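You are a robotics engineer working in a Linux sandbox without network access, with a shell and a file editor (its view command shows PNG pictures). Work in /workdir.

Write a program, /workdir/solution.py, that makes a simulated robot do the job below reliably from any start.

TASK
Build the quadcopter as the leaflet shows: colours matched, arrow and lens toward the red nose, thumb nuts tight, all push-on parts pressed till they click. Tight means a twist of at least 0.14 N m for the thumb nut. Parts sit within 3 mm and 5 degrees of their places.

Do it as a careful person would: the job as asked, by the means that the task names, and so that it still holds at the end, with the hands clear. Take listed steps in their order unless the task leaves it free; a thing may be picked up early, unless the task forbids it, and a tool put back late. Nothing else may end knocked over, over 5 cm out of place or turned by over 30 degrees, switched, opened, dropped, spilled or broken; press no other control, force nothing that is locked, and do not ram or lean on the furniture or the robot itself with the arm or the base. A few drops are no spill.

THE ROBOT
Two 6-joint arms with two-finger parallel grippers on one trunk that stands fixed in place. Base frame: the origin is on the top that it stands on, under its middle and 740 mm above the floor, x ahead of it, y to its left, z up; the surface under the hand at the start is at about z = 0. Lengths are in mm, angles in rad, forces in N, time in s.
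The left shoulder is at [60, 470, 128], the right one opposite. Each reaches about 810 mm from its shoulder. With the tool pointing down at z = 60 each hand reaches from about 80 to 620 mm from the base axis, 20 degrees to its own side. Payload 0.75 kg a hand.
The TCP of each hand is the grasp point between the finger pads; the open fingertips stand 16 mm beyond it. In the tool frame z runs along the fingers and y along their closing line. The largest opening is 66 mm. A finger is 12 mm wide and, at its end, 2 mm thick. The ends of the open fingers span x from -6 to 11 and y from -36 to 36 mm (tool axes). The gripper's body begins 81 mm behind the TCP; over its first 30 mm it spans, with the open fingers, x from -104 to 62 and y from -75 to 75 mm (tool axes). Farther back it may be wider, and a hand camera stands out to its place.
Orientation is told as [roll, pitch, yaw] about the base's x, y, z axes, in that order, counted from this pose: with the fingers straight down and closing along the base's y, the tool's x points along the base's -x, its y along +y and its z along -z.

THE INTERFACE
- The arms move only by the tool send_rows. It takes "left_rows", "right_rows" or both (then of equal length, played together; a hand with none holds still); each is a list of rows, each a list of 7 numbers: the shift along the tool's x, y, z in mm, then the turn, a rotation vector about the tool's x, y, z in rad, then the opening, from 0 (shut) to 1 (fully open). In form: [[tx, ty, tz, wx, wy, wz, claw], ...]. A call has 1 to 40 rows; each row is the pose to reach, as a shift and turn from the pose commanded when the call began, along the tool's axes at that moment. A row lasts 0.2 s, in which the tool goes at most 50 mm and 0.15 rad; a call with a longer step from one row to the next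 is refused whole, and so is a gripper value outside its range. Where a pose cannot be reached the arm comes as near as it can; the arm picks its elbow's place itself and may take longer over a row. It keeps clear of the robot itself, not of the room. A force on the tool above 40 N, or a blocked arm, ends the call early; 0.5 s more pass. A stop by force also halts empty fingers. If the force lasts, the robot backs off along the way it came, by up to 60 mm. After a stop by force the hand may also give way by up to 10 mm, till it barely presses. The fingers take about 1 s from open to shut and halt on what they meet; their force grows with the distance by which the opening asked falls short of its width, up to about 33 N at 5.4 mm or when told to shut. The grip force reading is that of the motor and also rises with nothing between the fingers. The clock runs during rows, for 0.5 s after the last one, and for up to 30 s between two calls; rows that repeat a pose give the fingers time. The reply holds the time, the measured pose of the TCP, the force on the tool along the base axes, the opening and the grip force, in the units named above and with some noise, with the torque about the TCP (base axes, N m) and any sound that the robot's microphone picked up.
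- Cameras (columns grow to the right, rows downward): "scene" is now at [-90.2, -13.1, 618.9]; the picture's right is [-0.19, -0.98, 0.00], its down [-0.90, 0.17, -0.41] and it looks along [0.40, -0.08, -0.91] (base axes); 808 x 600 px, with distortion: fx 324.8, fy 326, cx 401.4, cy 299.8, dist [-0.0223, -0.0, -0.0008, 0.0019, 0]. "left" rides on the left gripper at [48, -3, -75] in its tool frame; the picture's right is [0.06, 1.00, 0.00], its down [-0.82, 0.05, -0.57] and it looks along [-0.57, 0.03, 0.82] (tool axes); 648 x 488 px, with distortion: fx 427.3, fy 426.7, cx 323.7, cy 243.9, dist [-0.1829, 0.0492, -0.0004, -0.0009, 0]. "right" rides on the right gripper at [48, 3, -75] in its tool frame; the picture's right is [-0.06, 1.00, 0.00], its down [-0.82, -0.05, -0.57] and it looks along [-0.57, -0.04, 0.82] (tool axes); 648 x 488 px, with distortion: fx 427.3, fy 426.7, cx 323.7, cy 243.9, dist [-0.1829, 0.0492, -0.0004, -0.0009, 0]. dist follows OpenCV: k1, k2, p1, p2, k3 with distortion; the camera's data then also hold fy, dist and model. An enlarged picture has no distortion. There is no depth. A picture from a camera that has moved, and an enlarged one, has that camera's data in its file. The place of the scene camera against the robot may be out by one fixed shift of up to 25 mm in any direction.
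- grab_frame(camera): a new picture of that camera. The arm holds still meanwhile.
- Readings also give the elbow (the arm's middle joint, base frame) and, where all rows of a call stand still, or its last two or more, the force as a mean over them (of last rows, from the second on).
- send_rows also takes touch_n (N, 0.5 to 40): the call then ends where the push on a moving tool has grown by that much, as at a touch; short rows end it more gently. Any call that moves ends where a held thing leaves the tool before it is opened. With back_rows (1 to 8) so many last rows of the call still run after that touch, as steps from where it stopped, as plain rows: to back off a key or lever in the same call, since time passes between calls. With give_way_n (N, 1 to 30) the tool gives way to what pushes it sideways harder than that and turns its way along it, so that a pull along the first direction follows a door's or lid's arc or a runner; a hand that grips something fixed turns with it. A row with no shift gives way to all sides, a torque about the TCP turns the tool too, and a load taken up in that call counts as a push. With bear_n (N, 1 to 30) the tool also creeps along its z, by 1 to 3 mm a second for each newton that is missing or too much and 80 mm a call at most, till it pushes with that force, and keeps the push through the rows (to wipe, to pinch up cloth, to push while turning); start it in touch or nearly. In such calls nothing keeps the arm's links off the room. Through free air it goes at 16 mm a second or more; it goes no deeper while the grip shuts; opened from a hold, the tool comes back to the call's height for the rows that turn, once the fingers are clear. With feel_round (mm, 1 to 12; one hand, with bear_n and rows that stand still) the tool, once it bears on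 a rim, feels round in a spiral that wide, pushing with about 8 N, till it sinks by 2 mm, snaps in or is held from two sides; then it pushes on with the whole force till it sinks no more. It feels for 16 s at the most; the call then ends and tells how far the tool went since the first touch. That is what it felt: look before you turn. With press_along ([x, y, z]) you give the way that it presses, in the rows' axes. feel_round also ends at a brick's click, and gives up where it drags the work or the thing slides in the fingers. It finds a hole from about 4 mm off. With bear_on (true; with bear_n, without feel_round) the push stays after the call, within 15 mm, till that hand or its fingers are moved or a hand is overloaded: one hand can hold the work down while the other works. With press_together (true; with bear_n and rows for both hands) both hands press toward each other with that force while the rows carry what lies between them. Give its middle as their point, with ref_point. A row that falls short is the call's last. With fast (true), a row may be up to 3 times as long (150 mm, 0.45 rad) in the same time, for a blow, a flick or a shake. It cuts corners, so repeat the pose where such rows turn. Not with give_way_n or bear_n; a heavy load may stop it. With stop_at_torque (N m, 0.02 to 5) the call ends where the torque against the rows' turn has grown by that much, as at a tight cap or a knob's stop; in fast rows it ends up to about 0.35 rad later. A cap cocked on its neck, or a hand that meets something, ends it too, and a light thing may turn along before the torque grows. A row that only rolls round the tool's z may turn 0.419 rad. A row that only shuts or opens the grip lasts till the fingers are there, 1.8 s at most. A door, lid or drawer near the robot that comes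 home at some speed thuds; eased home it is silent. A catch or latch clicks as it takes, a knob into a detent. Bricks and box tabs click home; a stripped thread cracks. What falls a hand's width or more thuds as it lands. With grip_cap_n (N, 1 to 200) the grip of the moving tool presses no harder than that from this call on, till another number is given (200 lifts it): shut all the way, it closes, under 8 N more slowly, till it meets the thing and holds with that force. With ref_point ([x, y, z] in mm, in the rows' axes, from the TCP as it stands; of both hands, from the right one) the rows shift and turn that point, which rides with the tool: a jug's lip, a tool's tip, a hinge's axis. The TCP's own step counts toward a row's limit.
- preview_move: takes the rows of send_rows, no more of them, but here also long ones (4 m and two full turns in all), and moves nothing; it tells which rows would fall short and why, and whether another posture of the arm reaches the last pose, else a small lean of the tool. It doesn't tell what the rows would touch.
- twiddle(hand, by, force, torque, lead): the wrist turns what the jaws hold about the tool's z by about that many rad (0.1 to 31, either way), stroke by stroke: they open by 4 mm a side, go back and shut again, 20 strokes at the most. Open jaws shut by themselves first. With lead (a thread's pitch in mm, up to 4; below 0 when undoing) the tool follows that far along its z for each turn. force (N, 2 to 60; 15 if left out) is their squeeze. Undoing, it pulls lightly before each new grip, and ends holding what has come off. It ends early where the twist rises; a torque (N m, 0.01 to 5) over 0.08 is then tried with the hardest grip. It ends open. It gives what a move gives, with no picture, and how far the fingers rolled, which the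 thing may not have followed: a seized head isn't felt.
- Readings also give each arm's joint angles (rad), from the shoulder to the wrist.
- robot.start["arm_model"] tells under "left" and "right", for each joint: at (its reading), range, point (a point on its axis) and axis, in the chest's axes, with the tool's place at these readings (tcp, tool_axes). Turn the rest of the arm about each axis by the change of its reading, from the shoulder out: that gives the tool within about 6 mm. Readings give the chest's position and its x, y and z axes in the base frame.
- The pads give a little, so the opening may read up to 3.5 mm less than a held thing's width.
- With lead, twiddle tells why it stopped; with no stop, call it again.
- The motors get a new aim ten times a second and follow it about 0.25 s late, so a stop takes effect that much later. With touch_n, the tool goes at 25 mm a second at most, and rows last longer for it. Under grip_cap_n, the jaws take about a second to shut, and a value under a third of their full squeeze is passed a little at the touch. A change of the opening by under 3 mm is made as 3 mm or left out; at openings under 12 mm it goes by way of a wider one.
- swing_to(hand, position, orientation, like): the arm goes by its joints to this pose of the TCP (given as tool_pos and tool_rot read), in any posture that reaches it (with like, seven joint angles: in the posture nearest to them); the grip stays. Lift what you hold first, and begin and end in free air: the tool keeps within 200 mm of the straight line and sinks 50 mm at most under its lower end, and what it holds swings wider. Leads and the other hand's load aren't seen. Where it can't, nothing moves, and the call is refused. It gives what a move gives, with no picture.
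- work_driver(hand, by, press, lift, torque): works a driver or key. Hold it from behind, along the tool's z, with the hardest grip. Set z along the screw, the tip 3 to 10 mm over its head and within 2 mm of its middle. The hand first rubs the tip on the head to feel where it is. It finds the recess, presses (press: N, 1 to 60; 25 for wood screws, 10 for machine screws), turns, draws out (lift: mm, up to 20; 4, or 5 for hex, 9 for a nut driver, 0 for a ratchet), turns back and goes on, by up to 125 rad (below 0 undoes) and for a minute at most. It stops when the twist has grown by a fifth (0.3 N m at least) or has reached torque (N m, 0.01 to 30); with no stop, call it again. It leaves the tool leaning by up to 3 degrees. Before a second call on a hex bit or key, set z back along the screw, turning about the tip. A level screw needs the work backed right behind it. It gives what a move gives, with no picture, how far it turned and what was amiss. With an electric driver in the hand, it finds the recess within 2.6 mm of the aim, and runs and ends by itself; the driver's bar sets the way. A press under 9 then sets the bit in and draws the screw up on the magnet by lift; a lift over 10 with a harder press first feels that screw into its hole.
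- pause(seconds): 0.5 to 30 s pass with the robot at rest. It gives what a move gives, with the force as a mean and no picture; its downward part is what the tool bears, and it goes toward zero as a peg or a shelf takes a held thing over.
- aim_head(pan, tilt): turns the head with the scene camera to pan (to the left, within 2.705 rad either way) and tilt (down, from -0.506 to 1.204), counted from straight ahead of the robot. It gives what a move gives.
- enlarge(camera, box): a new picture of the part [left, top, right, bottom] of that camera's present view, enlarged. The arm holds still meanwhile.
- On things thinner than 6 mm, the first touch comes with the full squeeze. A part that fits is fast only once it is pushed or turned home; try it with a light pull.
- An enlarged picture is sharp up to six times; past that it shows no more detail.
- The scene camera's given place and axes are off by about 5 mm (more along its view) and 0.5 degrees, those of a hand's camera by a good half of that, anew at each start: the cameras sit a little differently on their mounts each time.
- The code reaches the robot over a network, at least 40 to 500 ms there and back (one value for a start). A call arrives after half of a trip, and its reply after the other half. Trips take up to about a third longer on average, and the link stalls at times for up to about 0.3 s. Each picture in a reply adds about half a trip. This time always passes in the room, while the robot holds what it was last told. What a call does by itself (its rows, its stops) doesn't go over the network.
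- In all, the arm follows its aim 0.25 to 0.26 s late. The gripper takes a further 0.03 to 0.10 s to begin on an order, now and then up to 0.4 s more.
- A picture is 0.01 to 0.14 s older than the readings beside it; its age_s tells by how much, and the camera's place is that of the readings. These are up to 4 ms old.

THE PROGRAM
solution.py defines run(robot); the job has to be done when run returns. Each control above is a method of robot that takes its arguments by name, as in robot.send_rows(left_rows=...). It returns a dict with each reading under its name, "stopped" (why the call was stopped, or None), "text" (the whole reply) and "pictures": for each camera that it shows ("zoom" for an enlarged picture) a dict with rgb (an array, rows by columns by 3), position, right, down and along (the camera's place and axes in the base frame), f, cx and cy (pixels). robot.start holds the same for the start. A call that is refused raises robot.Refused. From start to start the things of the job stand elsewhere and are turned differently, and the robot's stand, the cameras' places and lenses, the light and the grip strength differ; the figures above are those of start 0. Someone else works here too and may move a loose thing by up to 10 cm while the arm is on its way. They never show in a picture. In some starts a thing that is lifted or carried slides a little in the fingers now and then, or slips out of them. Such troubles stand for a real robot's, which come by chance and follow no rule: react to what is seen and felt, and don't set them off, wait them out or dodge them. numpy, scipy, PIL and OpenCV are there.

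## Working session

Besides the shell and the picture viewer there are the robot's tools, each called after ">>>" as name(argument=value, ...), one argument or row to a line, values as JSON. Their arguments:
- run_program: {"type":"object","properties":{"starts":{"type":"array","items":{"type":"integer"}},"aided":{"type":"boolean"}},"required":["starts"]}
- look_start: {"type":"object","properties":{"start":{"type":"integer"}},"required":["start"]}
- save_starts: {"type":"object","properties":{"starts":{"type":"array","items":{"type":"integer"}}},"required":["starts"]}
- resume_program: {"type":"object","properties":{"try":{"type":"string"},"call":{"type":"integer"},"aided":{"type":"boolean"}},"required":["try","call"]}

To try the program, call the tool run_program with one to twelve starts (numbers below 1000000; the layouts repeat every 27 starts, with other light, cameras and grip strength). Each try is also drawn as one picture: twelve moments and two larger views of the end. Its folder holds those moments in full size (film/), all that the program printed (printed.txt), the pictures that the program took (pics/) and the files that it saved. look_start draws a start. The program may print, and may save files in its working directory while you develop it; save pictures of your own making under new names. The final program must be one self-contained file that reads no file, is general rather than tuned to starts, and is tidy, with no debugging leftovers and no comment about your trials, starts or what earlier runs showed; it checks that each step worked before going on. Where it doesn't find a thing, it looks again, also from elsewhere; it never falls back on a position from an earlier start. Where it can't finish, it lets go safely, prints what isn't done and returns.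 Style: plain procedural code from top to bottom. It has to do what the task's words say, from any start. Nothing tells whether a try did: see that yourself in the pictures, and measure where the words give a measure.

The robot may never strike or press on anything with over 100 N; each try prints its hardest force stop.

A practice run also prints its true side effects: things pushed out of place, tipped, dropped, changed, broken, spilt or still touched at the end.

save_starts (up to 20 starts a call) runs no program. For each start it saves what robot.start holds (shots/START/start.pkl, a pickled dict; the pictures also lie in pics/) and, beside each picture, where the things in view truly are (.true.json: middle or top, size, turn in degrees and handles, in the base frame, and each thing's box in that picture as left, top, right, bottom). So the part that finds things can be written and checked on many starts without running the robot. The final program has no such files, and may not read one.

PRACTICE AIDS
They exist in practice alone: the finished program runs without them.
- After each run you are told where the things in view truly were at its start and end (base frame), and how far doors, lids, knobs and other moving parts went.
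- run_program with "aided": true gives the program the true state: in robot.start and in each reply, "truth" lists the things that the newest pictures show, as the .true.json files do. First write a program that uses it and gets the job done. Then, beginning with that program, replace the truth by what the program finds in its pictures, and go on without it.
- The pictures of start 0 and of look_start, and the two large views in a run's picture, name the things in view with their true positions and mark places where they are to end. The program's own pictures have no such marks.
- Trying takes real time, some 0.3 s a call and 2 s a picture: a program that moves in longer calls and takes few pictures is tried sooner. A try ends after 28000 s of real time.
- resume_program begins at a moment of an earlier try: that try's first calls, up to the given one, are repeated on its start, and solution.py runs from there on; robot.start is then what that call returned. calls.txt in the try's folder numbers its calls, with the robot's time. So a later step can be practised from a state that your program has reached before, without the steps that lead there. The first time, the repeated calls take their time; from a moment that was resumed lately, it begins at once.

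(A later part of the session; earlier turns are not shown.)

View /tmp/m0.png

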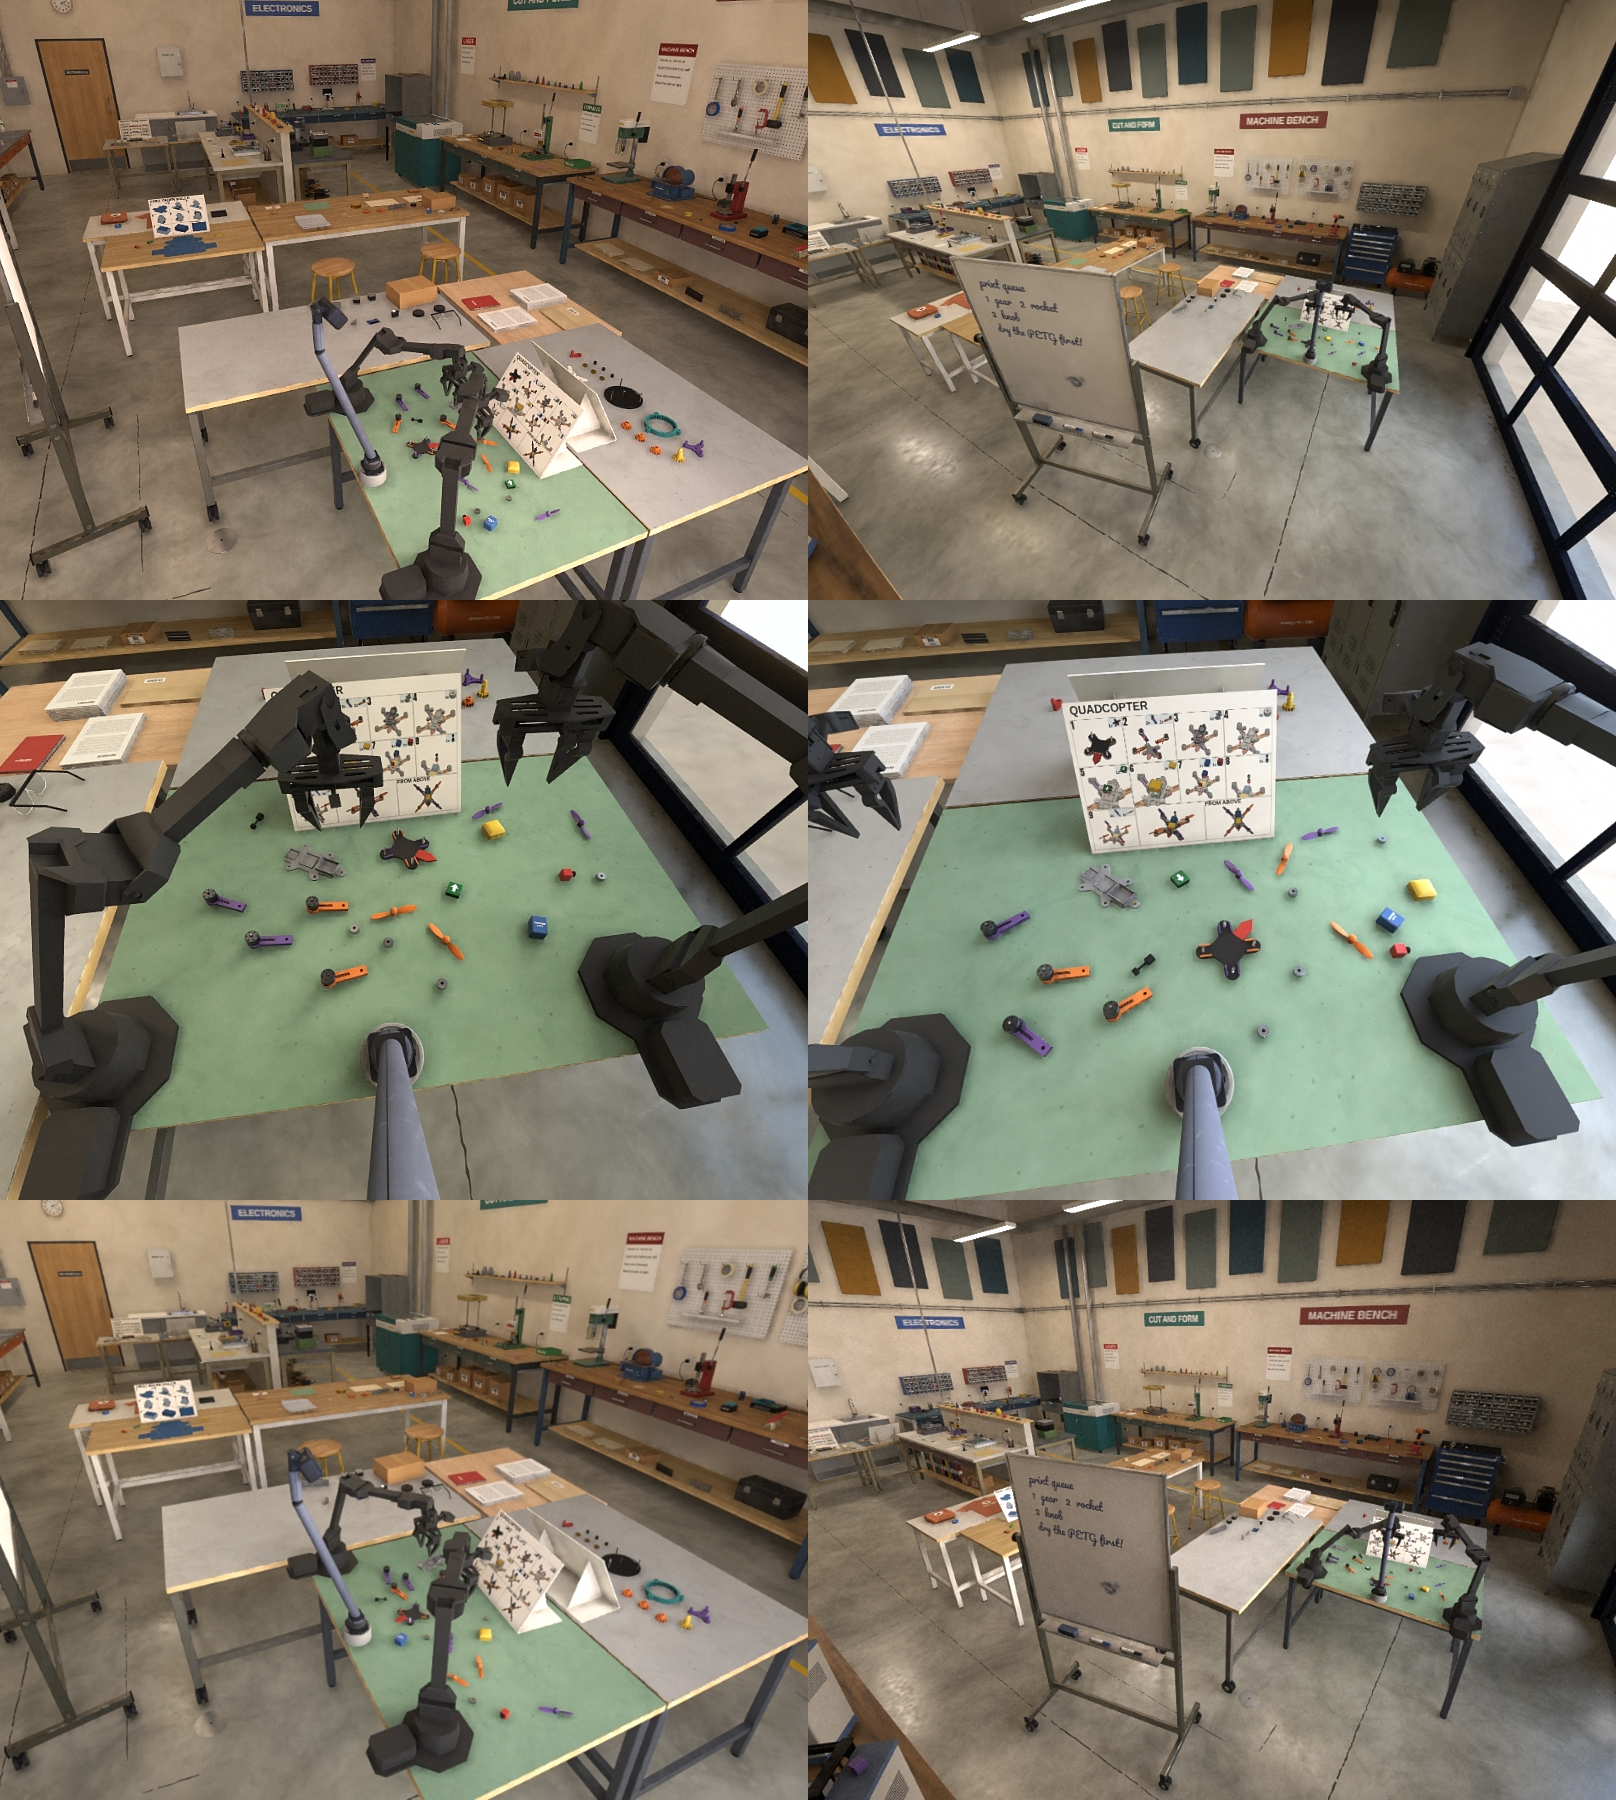

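```bash
cd /workdir; cat > solution.py <<'E'
import numpy as np, cv2
def run(robot):
    print([m for m in dir(robot) if not m.startswith('_')])
    def z(name,box):
        r=robot.enlarge(camera='scene',box=box)
        p=r['pictures']['zoom']
        print(name,{k:(v if k!='rgb' else v.shape) for k,v in p.items()}, list(r.keys()))
        cv2.imwrite(name+'.png',p['rgb'][:,:,::-1])
    z('l_all',[240,80,480,260])
    z('l_a',[250,100,370,190]); z('l_b',[360,90,480,180]); z('l_c',[260,165,380,255]); z('l_d',[360,160,480,250])
    z('body',[370,305,470,385]); z('deck',[255,250,355,325])
    print(robot.start['truth'])
E
```

```text
(no output)
```

>>> run_program(
  starts=[5],
  aided=true,
)

```text
start 5: the program ran to its end; ended at 3 s after 7 calls; force stops 0; side effects: none; picture: runs/004_start5/film.png
truly, at the start (base frame, mm): drone body middle [237.0, -91.0, 15.0], turned 45.0 degrees; motor arm middle [141.0, 107.0, 19.0], turned 118.0 degrees; motor arm middle [105.0, 271.0, 19.0], turned 51.0 degrees; motor arm middle [210.0, 221.0, 19.0], turned 93.0 degrees; motor arm middle [328.0, 345.0, 19.0], turned 123.0 degrees; top deck middle [396.0, 145.0, 7.0], turned 137.0 degrees; flight controller middle [400.0, -2.0, 7.0], turned -59.0 degrees; canopy middle [307.0, -502.0, 12.0], turned 0.0 degrees; battery pack middle [243.0, -403.0, 13.0], turned 128.0 degrees; drone camera middle [178.0, -398.0, 11.0], turned -6.0 degrees; antenna middle [211.0, 80.0, 8.0], turned 128.0 degrees; propeller middle [429.0, -238.0, 9.0], turned -31.0 degrees; propeller middle [496.0, -340.0, 9.0], turned 105.0 degrees; propeller middle [215.0, -317.0, 9.0], turned 31.0 degrees; propeller middle [397.0, -128.0, 9.0], turned -151.0 degrees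; thumb nut middle [335.0, -232.0, 7.0], turned -135.0 degrees
truly, at the end (base frame, mm): drone body middle [237.0, -91.0, 15.0], turned 45.0 degrees; motor arm middle [141.0, 107.0, 19.0], turned 118.0 degrees; motor arm middle [105.0, 271.0, 19.0], turned 51.0 degrees; motor arm middle [210.0, 221.0, 19.0], turned 93.0 degrees; motor arm middle [328.0, 345.0, 19.0], turned 123.0 degrees; top deck middle [396.0, 145.0, 7.0], turned 137.0 degrees; flight controller middle [400.0, -2.0, 7.0], turned -59.0 degrees; canopy middle [307.0, -502.0, 12.0], turned 0.0 degrees; battery pack middle [243.0, -403.0, 13.0], turned 128.0 degrees; drone camera middle [178.0, -398.0, 11.0], turned -6.0 degrees; antenna middle [211.0, 80.0, 8.0], turned 128.0 degrees; propeller middle [429.0, -238.0, 9.0], turned -31.0 degrees; propeller middle [496.0, -340.0, 9.0], turned 105.0 degrees; propeller middle [215.0, -317.0, 9.0], turned 31.0 degrees; propeller middle [397.0, -128.0, 9.0], turned -151.0 degrees; thumb nut middle [335.0, -232.0, 7.0], turned -135.0 degrees
-73.1, -10.1, 633.2]), 'right': array([-0.1159, -0.9933,  0.    ]), 'down': array([-0.8206,  0.0958, -0.5634]), 'along': array([ 0.5596, -0.0653, -0.8262]), 'f': 2893.9, 'cx': 1179.8, 'cy': 399.6, 'age_s': 0.089, 'rgb': (603, 808, 3)} ['stopped', 'text', '8.01 times; it has an f, cx and cy of its own', 'truth', 'pictures']
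[{'name': 'drone body', 'centre': [237.0, -91.0, 15.0], 'size': [95.0, 130.0, 29.0], 'yaw': 45.0, 'tilt': 0, 'foot_top_z': [0.0, 29.0]}, {'name': 'motor arm', 'centre': [141.0, 107.0, 19.0], 'size': [86.0, 28.0, 44.0], 'yaw': 118.0, 'tilt': 6, 'foot_top_z': [-8.0, 45.0]}, {'name': 'motor arm', 'centre': [105.0, 271.0, 19.0], 'size': [86.0, 28.0, 44.0], 'yaw': 51.0, 'tilt': 6, 'foot_top_z': [-8.0, 45.0]}, {'name': 'motor arm', 'centre': [210.0, 221.0, 19.0], 'size': [86.0, 28.0, 44.0], 'yaw': 93.0, 'tilt': 6, 'foot_top_z': [-8.0, 45.0]}, {'name': 'motor arm', 'centre': [328.0, 345.0, 19.0], 'size': [86.0, 28.0, 44.0], 'yaw': 123.0, 'tilt': 6, 'foot_top_z': [-8.0, 45.0]}, {'name': 'top deck', 'centre': [396.0, 145.0, 7.0], 'size': [87.0, 155.0, 14.0], 'yaw': 137.0, 'tilt': 0, 'foot_top_z': [0.0, 14.0]}, {'name': 'flight controller', 'centre': [400.0, -2.0, 7.0], 'size': [30.0, 30.0, 13.0], 'yaw': -59.0, 'tilt': 0, 'foot_top_z': [0.0, 13.0]}, {'name': 'canopy', 'centre': [307.0, -502.0, 12.0], 'size': [42.0, 42.0, 24.0], 'yaw': 0.0, 'tilt': 0, 'foot_top_z': [0.0, 24.0]}, {'name': 'battery pack', 'centre': [243.0, -403.0, 13.0], 'size': [30.0, 40.0, 26.0], 'yaw': 128.0, 'tilt': 0, 'foot_top_z': [0.0, 26.0]}, {'name': 'drone camera', 'centre': [178.0, -398.0, 11.0], 'size': [20.0, 29.0, 22.0], 'yaw': -6.0, 'tilt': 0, 'foot_top_z': [0.0, 22.0]}, {'name': 'antenna', 'centre': [211.0, 80.0, 8.0], 'size': [16.0, 16.0, 46.0], 'yaw': 128.0, 'tilt': 92, 'foot_top_z': [-1.0, 17.0]}, {'name': 'propeller', 'centre': [429.0, -238.0, 9.0], 'size': [100.0, 15.0, 18.0], 'yaw': -31.0, 'tilt': 0, 'foot_top_z': [0.0, 18.0]}, {'name': 'propeller', 'centre': [496.0, -340.0, 9.0], 'size': [100.0, 15.0, 18.0], 'yaw': 105.0, 'tilt': 0, 'foot_top_z': [0.0, 18.0]}, {'name': 'propeller', 'centre': [215.0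, -317.0, 9.0], 'size': [100.0, 15.0, 18.0], 'yaw': 31.0, 'tilt': 0, 'foot_top_z': [0.0, 18.0]}, {'name': 'propeller', 'centre': [397.0, -128.0, 9.0], 'size': [100.0, 15.0, 18.0], 'yaw': -151.0, 'tilt': 0, 'foot_top_z': [0.0, 18.0]}, {'name': 'thumb nut', 'centre': [335.0, -232.0, 7.0], 'size': [20.0, 19.0, 13.0], 'yaw': -135.0, 'tilt': 0, 'foot_top_z': [0.0, 13.0]}]
```

```bash
cd /workdir/runs/004_start5; ls -R . | head -50; head -c 1500 printed.txt; cat calls.txt
```

```text
.:
body.png
calls.txt
deck.png
film
film.png
l_a.png
l_all.png
l_b.png
l_c.png
l_d.png
pics
printed.txt
solution.py

./film:
00_0s.png
01_0s.png
02_0s.png
03_0s.png
04_0s.png
05_0s.png
06_3s.png
07_3s.png
08_3s.png
09_3s.png
10_3s.png
11_3s.png

./pics:
000_left.json
000_left.png
000_right.json
000_right.png
000_scene.json
000_scene.png
001_zoom.json
001_zoom.png
002_zoom.json
002_zoom.png
003_zoom.json
003_zoom.png
004_zoom.json
004_zoom.png
005_zoom.json
005_zoom.png
006_zoom.json
006_zoom.png
007_zoom.json
007_zoom.png
['Refused', 'start']
l_all {'position': array([-73.1, -10.1, 633.2]), 'right': array([-0.1159, -0.9933,  0.    ]), 'down': array([-0.8206,  0.0957, -0.5634]), 'along': array([ 0.5596, -0.0653, -0.8262]), 'f': 1195.6, 'cx': 544.7, 'cy': 733.8, 'age_s': 0.092, 'rgb': (603, 808, 3)} ['stopped', 'text', '3.31 times; it has an f, cx and cy of its own', 'truth', 'pictures']
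l_a {'position': array([-73.1, -10.1, 633.2]), 'right': array([-0.1159, -0.9933,  0.    ]), 'down': array([-0.8206,  0.0958, -0.5634]), 'along': array([ 0.5596, -0.0653, -0.8262]), 'f': 2375.6, 'cx': 1012.3, 'cy': 1323.2, 'age_s': 0.065, 'rgb': (603, 808, 3)} ['stopped', 'text', '6.58 times; it has an f, cx and cy of its own', 'truth', 'pictures']
l_b {'position': array([-73.1, -10.1, 633.2]), 'right': array([-0.1159, -0.9933,  0.    ]), 'down': array([-0.8206,  0.0958, -0.5634]), 'along': array([ 0.5596, -0.0653, -0.8262]), 'f': 2395.6, 'cx': 281.3, 'cy': 1395.3, 'age_s': 0.072, 'rgb': (603, 808, 3)} ['stopped', 'text', '6.63 times; it has an f, cx and cy of its own', 'truth', 'pictures']
l_c {'position': array([-73.1, -10.1, 633.2]), 'right': array([-0.1159, -0.9933,  0.    ]), 'down': array([-0.8206,  0.0958, -0.5634]), 'along': array([ 0.5596, -0.0653, -0.8262]), 'f': 2404.7, 'cx': 949.7, 'cy': 899.8, 'age_s': 0.079, 'rgb': (603, 808, 3)} ['stopped', 'text', '6.66 times; it has an f, cx and cy of its own', 'truth', 'pictures']
l_d {'position': array([-73.1, -10.1, 633.2]), 'right': array([-0.1159, -0.9933,  1 0.2 s enlarge
2 0.6 s enlarge
3 1.1 s enlarge
4 1.5 s enlarge
5 1.9 s enlarge
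6 2.4 s enlarge
7 2.8 s enlarge
```

View /workdir/runs/004_start5/l_all.png

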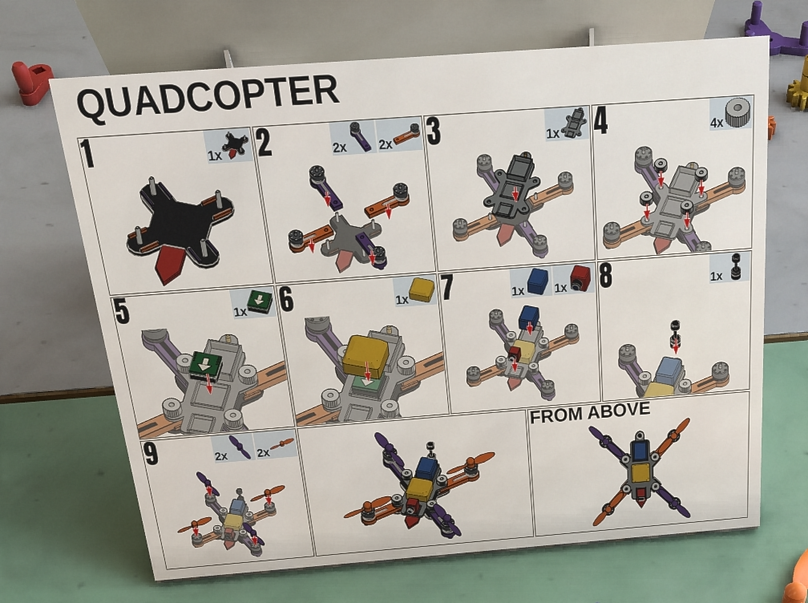

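```bash
cd /workdir/runs/004_start5; python3 -c "
import cv2,numpy as np
I=[cv2.imread(n+'.png') for n in ['l_a','l_b','l_c','l_d','body','deck']]
cv2.imwrite('/tmp/m.png',np.vstack([np.hstack(I[0:2]),np.hstack(I[2:4]),np.hstack(I[4:6])]))"
```

```text
(no output)
```

View /tmp/m.png

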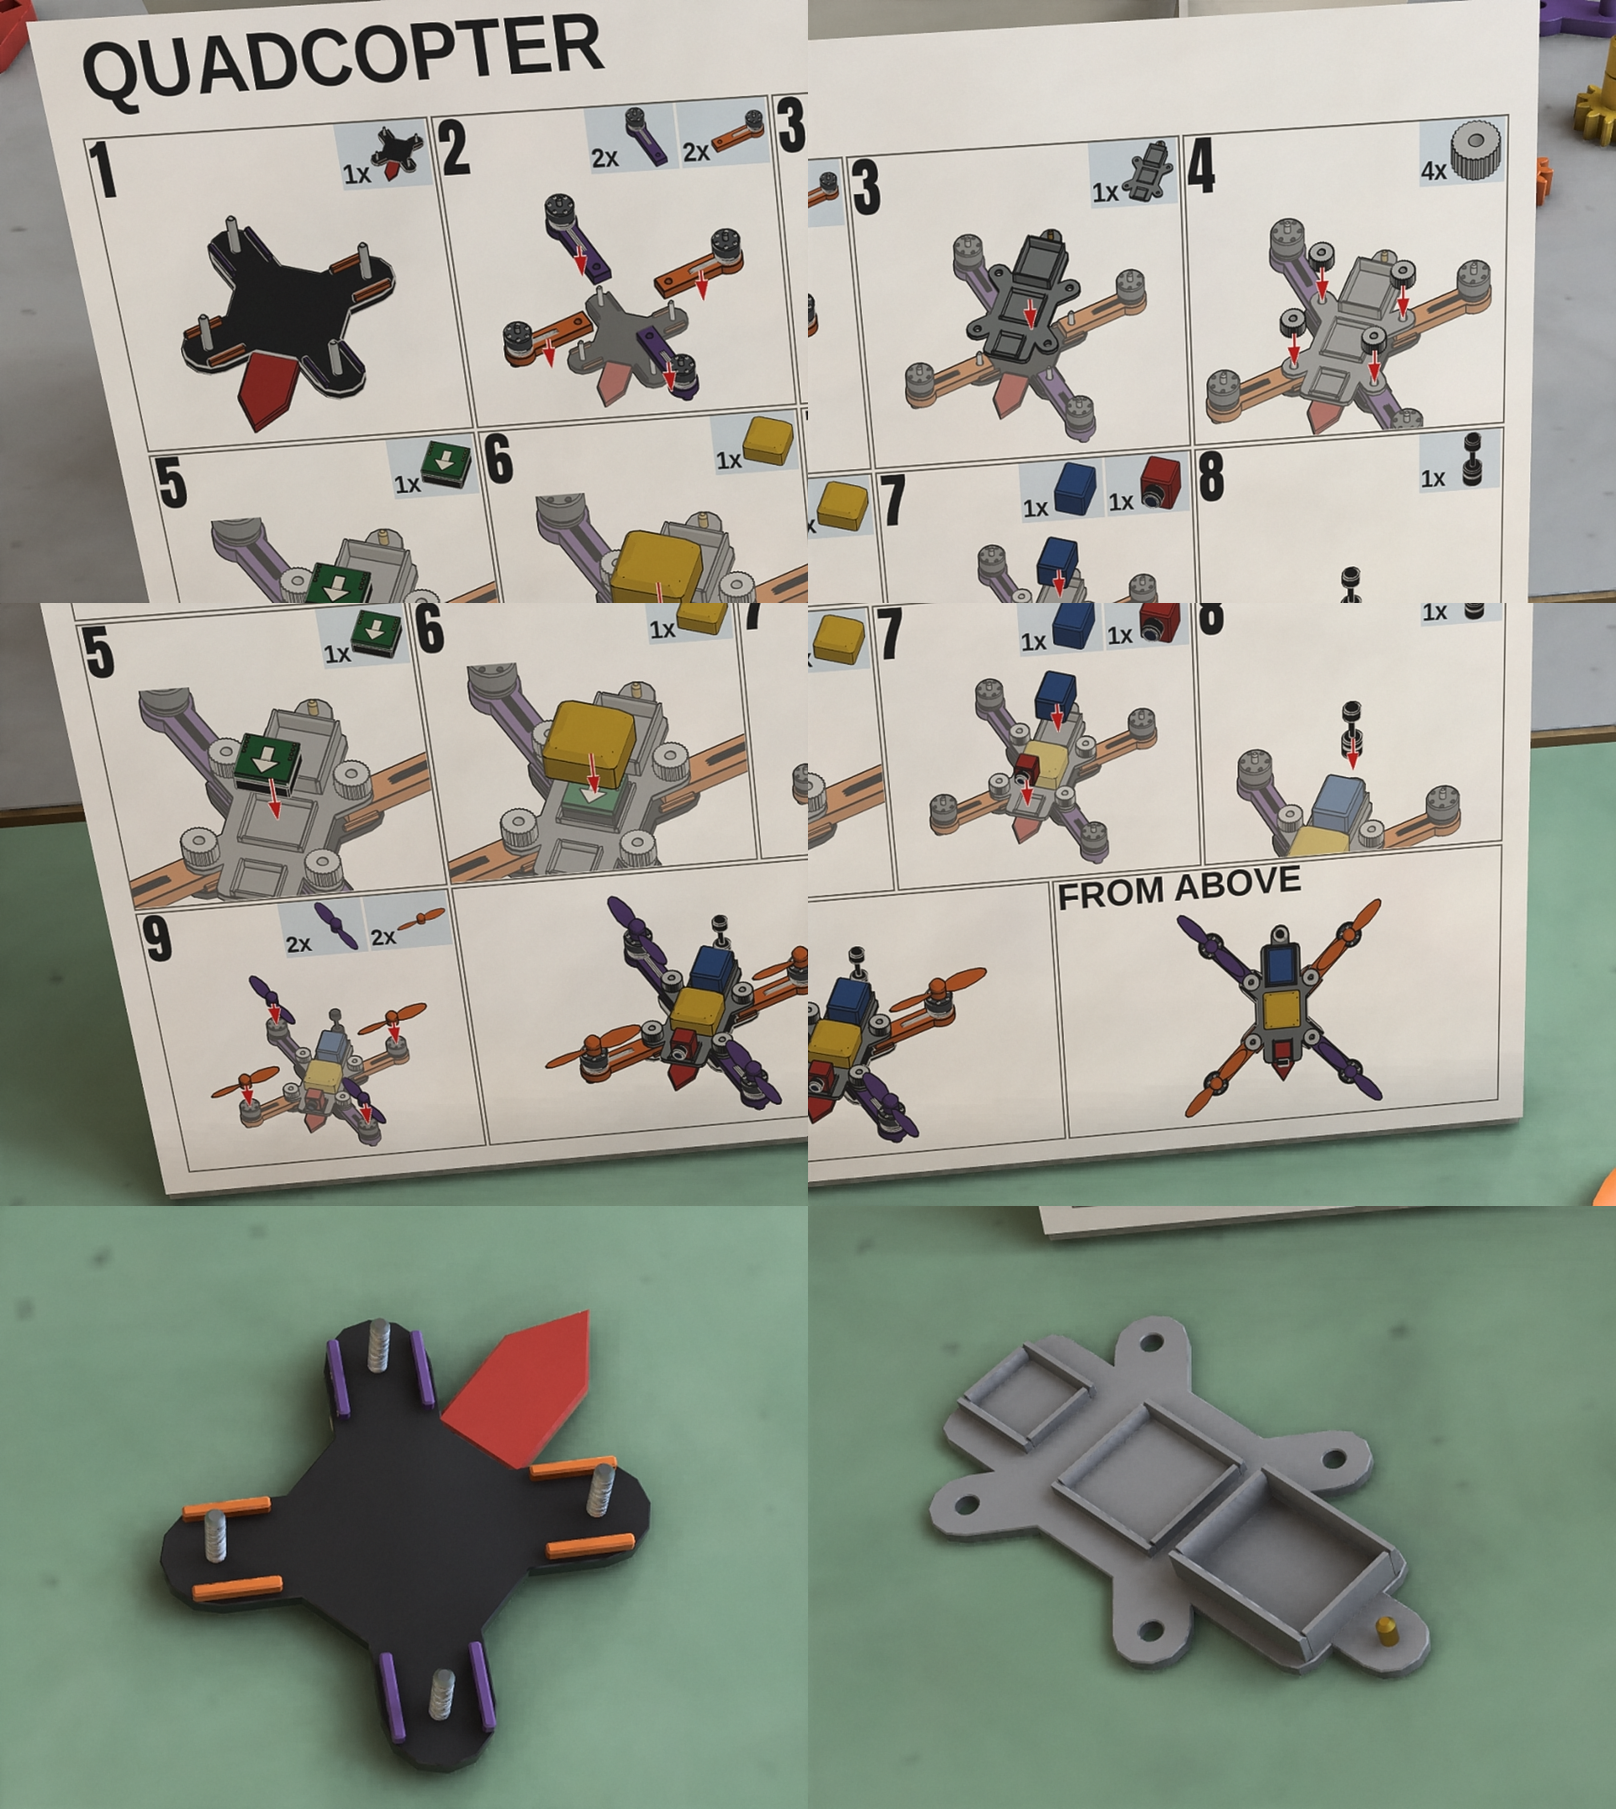

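```bash
cd /workdir; cat > solution.py <<'E'
import numpy as np, cv2, time, pickle
from scipy.spatial.transform import Rotation as Rot
R0=np.diag([-1.,1,-1])
def pose(r,h):
    return np.array(r[h+'_tool_pos'],float), Rot.from_euler('xyz',r[h+'_tool_rot']).as_matrix()@R0
def run(robot):
    S=robot.start['pictures']['scene']
    def proj(P):
        d=np.array(P)-S['position']; x=d@S['right']/(d@S['along']); y=d@S['down']/(d@S['along'])
        k=1+S['dist'][0]*(x*x+y*y)
        return S['cx']+S['f']*x*k,S['cy']+S['fy']*y*k
    for i,t in enumerate(robot.start['truth']):
        if i in (0,5,2,4,12,13): continue
        u,v=proj(t['centre']); w=42 if max(t['size'])>60 else 28
        t0=time.time()
        r=robot.enlarge(camera='scene',box=[u-w,v-w*.75,u+w,v+w*.75])
        cv2.imwrite('z%02d.png'%i,r['pictures']['zoom']['rgb'][:,:,::-1]); print(i,time.time()-t0)
    for k in range(3):
        t0=time.time()
        r=robot.send_rows(right_rows=[[0,10*(j+1),10*(j+1),0,0,0,1] for j in range(3)])
        print(time.time()-t0, list(r.get('pictures',{}).keys()), r['text'])
    t0=time.time()
    r=robot.grab_frame(camera='right'); print(time.time()-t0,list(r.keys()),r['text'])
    t0=time.time()
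    r=robot.pause(seconds=1); print(time.time()-t0,list(r.keys()),r['text'])
    r=robot.preview_move(right_rows=[[0,500,0,0,0,0,1],[0,900,0,0,0,0,1]]); print(r)
E
```

```text
(no output)
```

>>> run_program(
  starts=[5],
  aided=true,
)

```text
start 5: the program ran to its end; ended at 11 s after 16 calls; force stops 0; side effects: none; picture: runs/005_start5/film.png
truly, at the start (base frame, mm): drone body middle [237.0, -91.0, 15.0], turned 45.0 degrees; motor arm middle [141.0, 107.0, 19.0], turned 118.0 degrees; motor arm middle [105.0, 271.0, 19.0], turned 51.0 degrees; motor arm middle [210.0, 221.0, 19.0], turned 93.0 degrees; motor arm middle [328.0, 345.0, 19.0], turned 123.0 degrees; top deck middle [396.0, 145.0, 7.0], turned 137.0 degrees; flight controller middle [400.0, -2.0, 7.0], turned -59.0 degrees; canopy middle [307.0, -502.0, 12.0], turned 0.0 degrees; battery pack middle [243.0, -403.0, 13.0], turned 128.0 degrees; drone camera middle [178.0, -398.0, 11.0], turned -6.0 degrees; antenna middle [211.0, 80.0, 8.0], turned 128.0 degrees; propeller middle [429.0, -238.0, 9.0], turned -31.0 degrees; propeller middle [496.0, -340.0, 9.0], turned 105.0 degrees; propeller middle [215.0, -317.0, 9.0], turned 31.0 degrees; propeller middle [397.0, -128.0, 9.0], turned -151.0 degrees; thumb nut middle [335.0, -232.0, 7.0], turned -135.0 degrees
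truly, at the end (base frame, mm): drone body middle [237.0, -91.0, 15.0], turned 45.0 degrees; motor arm middle [141.0, 107.0, 19.0], turned 118.0 degrees; motor arm middle [105.0, 271.0, 19.0], turned 51.0 degrees; motor arm middle [210.0, 221.0, 19.0], turned 93.0 degrees; motor arm middle [328.0, 345.0, 19.0], turned 123.0 degrees; top deck middle [396.0, 145.0, 7.0], turned 137.0 degrees; flight controller middle [400.0, -2.0, 7.0], turned -59.0 degrees; canopy middle [307.0, -502.0, 12.0], turned 0.0 degrees; battery pack middle [243.0, -403.0, 13.0], turned 128.0 degrees; drone camera middle [178.0, -398.0, 11.0], turned -6.0 degrees; antenna middle [211.0, 80.0, 8.0], turned 128.0 degrees; propeller middle [429.0, -238.0, 9.0], turned -31.0 degrees; propeller middle [496.0, -340.0, 9.0], turned 105.0 degrees; propeller middle [215.0, -317.0, 9.0], turned 31.0 degrees; propeller middle [397.0, -128.0, 9.0], turned -151.0 degrees; thumb nut middle [335.0, -232.0, 7.0], turned -135.0 degrees
hand would fall short: row 1, 2 (row 1: the arm is stretched; short by 207.0 mm and 0.0 rad; no clear posture reaches the last pose from here)', 'right hand would fall short': 'row 1, 2 (row 1: the arm is stretched; short by 207.0 mm and 0.0 rad; no clear posture reaches the last pose from here)', 'truth': [{'name': 'drone body', 'centre': [237.0, -91.0, 15.0], 'size': [95.0, 130.0, 29.0], 'yaw': 45.0, 'tilt': 0, 'foot_top_z': [0.0, 29.0]}, {'name': 'motor arm', 'centre': [141.0, 107.0, 19.0], 'size': [86.0, 28.0, 44.0], 'yaw': 118.0, 'tilt': 6, 'foot_top_z': [-8.0, 45.0]}, {'name': 'motor arm', 'centre': [105.0, 271.0, 19.0], 'size': [86.0, 28.0, 44.0], 'yaw': 51.0, 'tilt': 6, 'foot_top_z': [-8.0, 45.0]}, {'name': 'motor arm', 'centre': [210.0, 221.0, 19.0], 'size': [86.0, 28.0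, 44.0], 'yaw': 93.0, 'tilt': 6, 'foot_top_z': [-8.0, 45.0]}, {'name': 'motor arm', 'centre': [328.0, 345.0, 19.0], 'size': [86.0, 28.0, 44.0], 'yaw': 123.0, 'tilt': 6, 'foot_top_z': [-8.0, 45.0]}, {'name': 'top deck', 'centre': [396.0, 145.0, 7.0], 'size': [87.0, 155.0, 14.0], 'yaw': 137.0, 'tilt': 0, 'foot_top_z': [0.0, 14.0]}, {'name': 'flight controller', 'centre': [400.0, -2.0, 7.0], 'size': [30.0, 30.0, 13.0], 'yaw': -59.0, 'tilt': 0, 'foot_top_z': [0.0, 13.0]}, {'name': 'canopy', 'centre': [307.0, -502.0, 12.0], 'size': [42.0, 42.0, 24.0], 'yaw': 0.0, 'tilt': 0, 'foot_top_z': [0.0, 24.0]}, {'name': 'battery pack', 'centre': [243.0, -403.0, 13.0], 'size': [30.0, 40.0, 26.0], 'yaw': 128.0, 'tilt': 0, 'foot_top_z': [0.0, 26.0]}, {'name': 'drone camera', 'centre': [178.0, -398.0, 11.0], 'size': [20.0, 29.0, 22.0], 'yaw': -6.0, 'tilt': 0, 'foot_top_z': [0.0, 22.0]}, {'name': 'antenna', 'centre': [211.0, 80.0, 8.0], 'size': [16.0, 16.0, 46.0], 'yaw': 128.0, 'tilt': 92, 'foot_top_z': [-1.0, 17.0]}, {'name': 'propeller', 'centre': [429.0, -238.0, 9.0], 'size': [100.0, 15.0, 18.0], 'yaw': -31.0, 'tilt': 0, 'foot_top_z': [0.0, 18.0]}, {'name': 'propeller', 'centre': [496.0, -340.0, 9.0], 'size': [100.0, 15.0, 18.0], 'yaw': 105.0, 'tilt': 0, 'foot_top_z': [0.0, 18.0]}, {'name': 'propeller', 'centre': [215.0, -317.0, 9.0], 'size': [100.0, 15.0, 18.0], 'yaw': 31.0, 'tilt': 0, 'foot_top_z': [0.0, 18.0]}, {'name': 'propeller', 'centre': [397.0, -128.0, 9.0], 'size': [100.0, 15.0, 18.0], 'yaw': -151.0, 'tilt': 0, 'foot_top_z': [0.0, 18.0]}, {'name': 'thumb nut', 'centre': [335.0, -232.0, 7.0], 'size': [20.0, 19.0, 13.0], 'yaw': -135.0, 'tilt': 0, 'foot_top_z': [0.0, 13.0]}], 'pictures': {}}
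```

```bash
cd /workdir/runs/005_start5; cut -c1-300 printed.txt | head -120; ls pics; python3 -c "
import cv2,numpy as np,glob
I=[cv2.resize(cv2.imread(n),(540,403),interpolation=cv2.INTER_AREA) for n in sorted(glob.glob('z*.png'))]
I+= [I[0]*0]*(12-len(I))
cv2.imwrite('/tmp/m.png',np.vstack([np.hstack(I[i:i+3]) for i in (0,3,6,9)]))"
```

```text
1 0.6214814186096191
3 0.5382037162780762
6 0.5334444046020508
7 0.5176095962524414
8 0.5173332691192627
9 0.5263545513153076
10 0.5077440738677979
11 0.5349347591400146
14 0.49672675132751465
15 0.5037400722503662
0.2815721035003662 [] time: 5.7
left_tool_pos: [395.7, 471.1, 229.4]
left_tool_rot: [0.0, 0.014, 0.0]
left_wrist_force: [-0.6, 0.5, 0.7]
left_ft_torque: [0.07, 0.09, 0.0]
left_opening: 66.0
left_grasp_force: 0.0
left_joint angles: [-0.003, -0.068, 0.0, 1.648, 0.0, 1.578, -0.003]
left_elbow: [98.9, 470.0, 431.1]
right_tool_pos: [330.6, -329.6, 207.3]
right_tool_rot: [0.0, 0.007, 0.0]
right_wrist_force: [0.1, 0.5, 4.6]
right_ft_torque: [-0.19, 0.21, 0.01]
right_opening: 66.0
right_grasp_force: 0.0
right_joint angles: [0.476, -0.171, 0.0, 1.831, 0.003, 1.489, 0.476]
right_elbow: [67.0, -466.9, 434.0]
right joints allow a turn about the tool's z of: [2.443, -3.491]
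chest position: [0.1, 0.1, 127.8]
chest axes: [[1.0, 0.0, 0.0], [0.0, 1.0, 0.0], [0.0, 0.0, 1.0]]
head pan, tilt: [-0.117, 0.972]
0.4443666934967041 [] time: 7.0
left_tool_pos: [395.8, 471.1, 229.4]
left_tool_rot: [0.0, 0.014, 0.0]
left_wrist_force: [-0.4, 0.1, 0.8]
left_ft_torque: [0.03, 0.09, 0.01]
left_opening: 66.0
left_grasp_force: 0.0
left_joint angles: [-0.003, -0.068, 0.0, 1.648, 0.0, 1.578, -0.003]
left_elbow: [98.9, 470.0, 431.1]
right_tool_pos: [329.6, -299.7, 178.0]
right_tool_rot: [0.0, 0.007, 0.002]
right_wrist_force: [0.9, -0.1, 5.7]
right_ft_torque: [-0.18, 0.17, 0.04]
right_opening: 66.0
right_grasp_force: 0.1
right_joint angles: [0.562, -0.113, 0.0, 1.869, 0.003, 1.393, 0.559]
right_elbow: [81.1, -457.0, 433.1]
right joints allow a turn about the tool's z of: [2.443, -3.491]
chest position: [0.1, 0.1, 127.8]
chest axes: [[1.0, 0.0, 0.0], [0.0, 1.0, 0.0], [0.0, 0.0, 1.0]]
head pan, tilt: [-0.117, 0.972]
0.25870776176452637 [] time: 8.4
left_tool_pos: [395.8, 471.1, 229.4]
left_tool_rot: [0.0, 0.014, 0.0]
left_wrist_force: [0.0, -0.2, 0.3]
left_ft_torque: [0.03, 0.08, 0.02]
left_opening: 66.0
left_grasp_force: 0.0
left_joint angles: [-0.003, -0.068, 0.0, 1.648, 0.0, 1.578, -0.003]
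left_elbow: [98.9, 470.0, 431.1]
right_tool_pos: [330.0, -269.2, 148.4]
right_tool_rot: [-0.002, 0.007, 0.0]
right_wrist_force: [0.4, -0.7, 4.1]
right_ft_torque: [-0.26, 0.18, 0.05]
right_opening: 66.0
right_grasp_force: 0.0
right_joint angles: [0.637, -0.035, 0.0, 1.881, 0.003, 1.3, 0.635]
right_elbow: [98.9, -440.9, 430.1]
right joints allow a turn about the tool's z of: [2.269, -3.665]
chest position: [0.1, 0.1, 127.8]
chest axes: [[1.0, 0.0, 0.0], [0.0, 1.0, 0.0], [0.0, 0.0, 1.0]]
head pan, tilt: [-0.117, 0.972]
0.44222116470336914 ['stopped', 'text', 'taken', 'truth', 'pictures'] taken
0.291353702545166 ['stopped', 'text', 'time', 'left_tool_pos', 'left_tool_rot', 'left_wrist_force', 'left_mean force', 'left_ft_torque', 'left_opening', 'left_grasp_force', 'left_joint angles', 'left_elbow', 'right_tool_pos', 'right_tool_rot', 'right_wrist_force', 'right_mean force', 'right_ft_torqu
left_tool_pos: [395.8, 471.1, 229.4]
left_tool_rot: [0.0, 0.014, 0.0]
left_wrist_force: [0.1, -0.5, 0.4]
left_mean force: [-0.47, -0.14, 0.22]
left_ft_torque: [0.04, 0.06, 0.0]
left_opening: 66.0
left_grasp_force: 0.0
left_joint angles: [-0.003, -0.068, 0.0, 1.648, 0.0, 1.578, -0.003]
left_elbow: [98.9, 470.0, 431.1]
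right_tool_pos: [330.0, -269.0, 147.8]
right_tool_rot: [-0.002, 0.007, 0.0]
right_wrist_force: [0.4, -0.2, 4.0]
right_mean force: [0.57, -0.12, 4.06]
right_ft_torque: [-0.23, 0.18, 0.03]
right_opening: 66.0
right_grasp_force: 0.1
right_joint angles: [0.637, -0.035, 0.0, 1.883, 0.003, 1.299, 0.635]
right_elbow: [100.0, -441.0, 430.0]
chest position: [0.1, 0.1, 127.8]
chest axes: [[1.0, 0.0, 0.0], [0.0, 1.0, 0.0], [0.0, 0.0, 1.0]]
head pan, tilt: [-0.117, 0.972]
{'stopped': None, 'text': 'right hand would fall short: row 1, 2 (row 1: the arm is stretched; short by 207.0 mm and 0.0 rad; no clear posture reaches the last pose from here)', 'right hand would fall short': 'row 1, 2 (row 1: the arm is stretched; short by 207.0 mm and 0.0 rad; no clear posture rea
000_left.json
000_left.png
000_right.json
000_right.png
000_scene.json
000_scene.png
001_zoom.json
001_zoom.png
002_zoom.json
002_zoom.png
003_zoom.json
003_zoom.png
004_zoom.json
004_zoom.png
005_zoom.json
005_zoom.png
006_zoom.json
006_zoom.png
007_zoom.json
007_zoom.png
008_zoom.json
008_zoom.png
009_zoom.json
009_zoom.png
010_zoom.json
010_zoom.png
015_right.json
015_right.png
```

View /tmp/m.png

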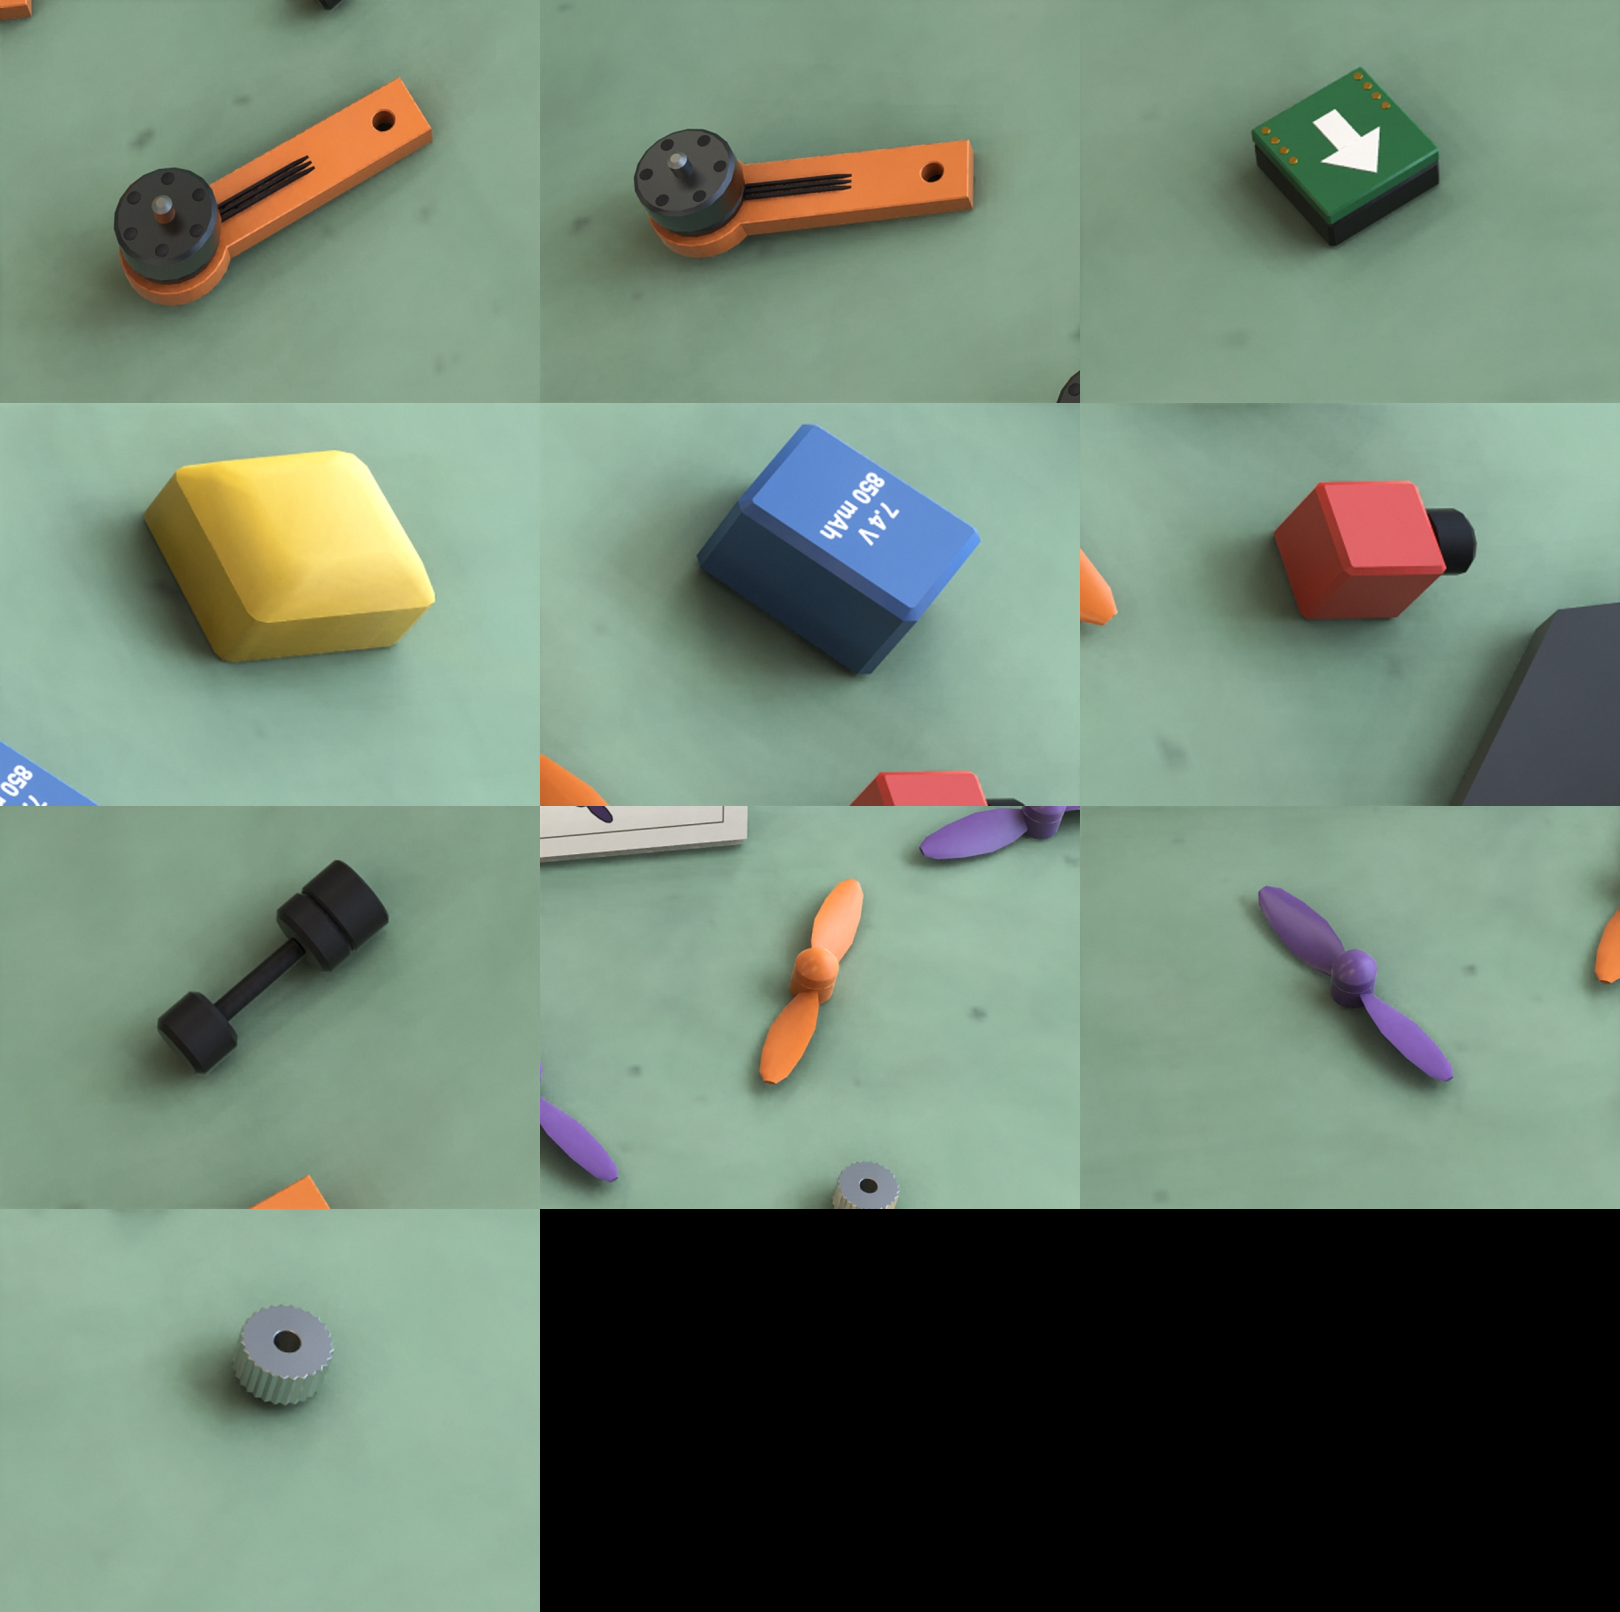

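```bash
mkdir -p /workdir/dev; cd /workdir/dev; cat > x0.py <<'E'
import numpy as np, cv2, time, pickle
from scipy.spatial.transform import Rotation as Rot
R0=np.diag([-1.,1,-1])
ST={}
LOG=[]
def rv(v): return Rot.from_rotvec(v).as_matrix()
def lg(R): return Rot.from_matrix(R).as_rotvec()
def down(yaw,pitch=0,roll=0): return rv([0,0,yaw])@rv([0,pitch,0])@rv([roll,0,0])@R0
def pose(h):
    r=ST['r']
    return np.array(r[h+'_tool_pos'],float), Rot.from_euler('xyz',r[h+'_tool_rot']).as_matrix()@R0
def init(robot):
    ST['r']=robot.start; ST['robot']=robot; ST['claw']={'left':1,'right':1}
    ST['cmd']={h:pose(h) for h in ('left','right')}
def goto(h,p,R,claw=None,v=35,w=.13,hold=0,**kw):
    p0,Rc=ST['cmd'][h]
    if claw is not None: ST['claw'][h]=claw
    d=Rc.T@(np.array(p,float)-p0); t=lg(Rc.T@R)
    n=int(max(1,np.ceil(max(np.linalg.norm(d)/v,np.linalg.norm(t)/w))))
    rows=[[*(d*k/n),*(t*k/n),ST['claw'][h]] for k in range(1,n+1)]
    rows+=[rows[-1]]*hold
    r=ST['robot'].send_rows(**{h+'_rows':[[float(x) for x in row] for row in rows]},**kw)
    ST['r']=r; ST['cmd'][h]=(np.array(p,float),R)
    if r['stopped']: print('stopped',r['stopped']); ST['cmd'][h]=pose(h)
    return r
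def shot(h,tag,box=None):
    r=ST['robot'].grab_frame(camera=h) if box is None else ST['robot'].enlarge(camera=h,box=box)
    p=dict(list(r['pictures'].values())[0])
    LOG.append(dict(tag=tag,cam=h,pic=p,r={k:v for k,v in ST['r'].items() if k not in('pictures','truth')},cmd=dict(ST['cmd']),truth=r.get('truth')))
    return p
def save(): pickle.dump(LOG,open('log.pkl','wb'))
E
cat > e1.py <<'E'
def run(robot):
    init(robot)
    T=robot.start['truth']
    def views(h,i,yaws,dist,pitches=(0,)):
        c=np.array(T[i]['centre'],float)
        for y in yaws:
          for pt in pitches:
            R=down(y,-pt)
            # camera axis through the thing
            cam=np.array([48,0,-75.]); ax=np.array([-.57,0,.82])
            p=c-R@(cam+ax*dist)
            p0,_=ST['cmd'][h]
            goto(h,[p0[0],p0[1],max(p0[2],110)],ST['cmd'][h][1])
            goto(h,[p[0],p[1],max(p[2],110)],R)
            goto(h,p,R,hold=2)
            q,Q=pose(h); print(h,i,y,pt,p.round(1),(q-p).round(1),np.degrees(lg(Q@R.T)).round(1))
            shot(h,(i,y,pt))
            shot(h,(i,y,pt,'z'),[324-200,244-150,324+200,244+150] if max(T[i]['size'])>60 else [324-110,244-82,324+110,244+82])
    views('right',0,[0,.8,1.6,2.4],190)
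    views('right',0,[1.6,.8],190,(.5,))
    for i in (8,9,7,15,13):
        views('right',i,[1.6,0.3,-1.0],150)
    goto('right',[330,-358,234],down(0))
    views('left',5,[-.5,-1.3,-2.1],200)
    views('left',5,[-1.3],200,(.5,))
    for i in (3,10,6):
        views('left',i,[-2.3,-1.2,0] if i!=6 else [-1.8,-1,-.4],160)
        views('left',i,[-1.2],160,(.6,))
    views('left',4,[-.6,.5],160,(.6,))
    save()
E
cat x0.py e1.py > ../solution.py
```

```text
(no output)
```

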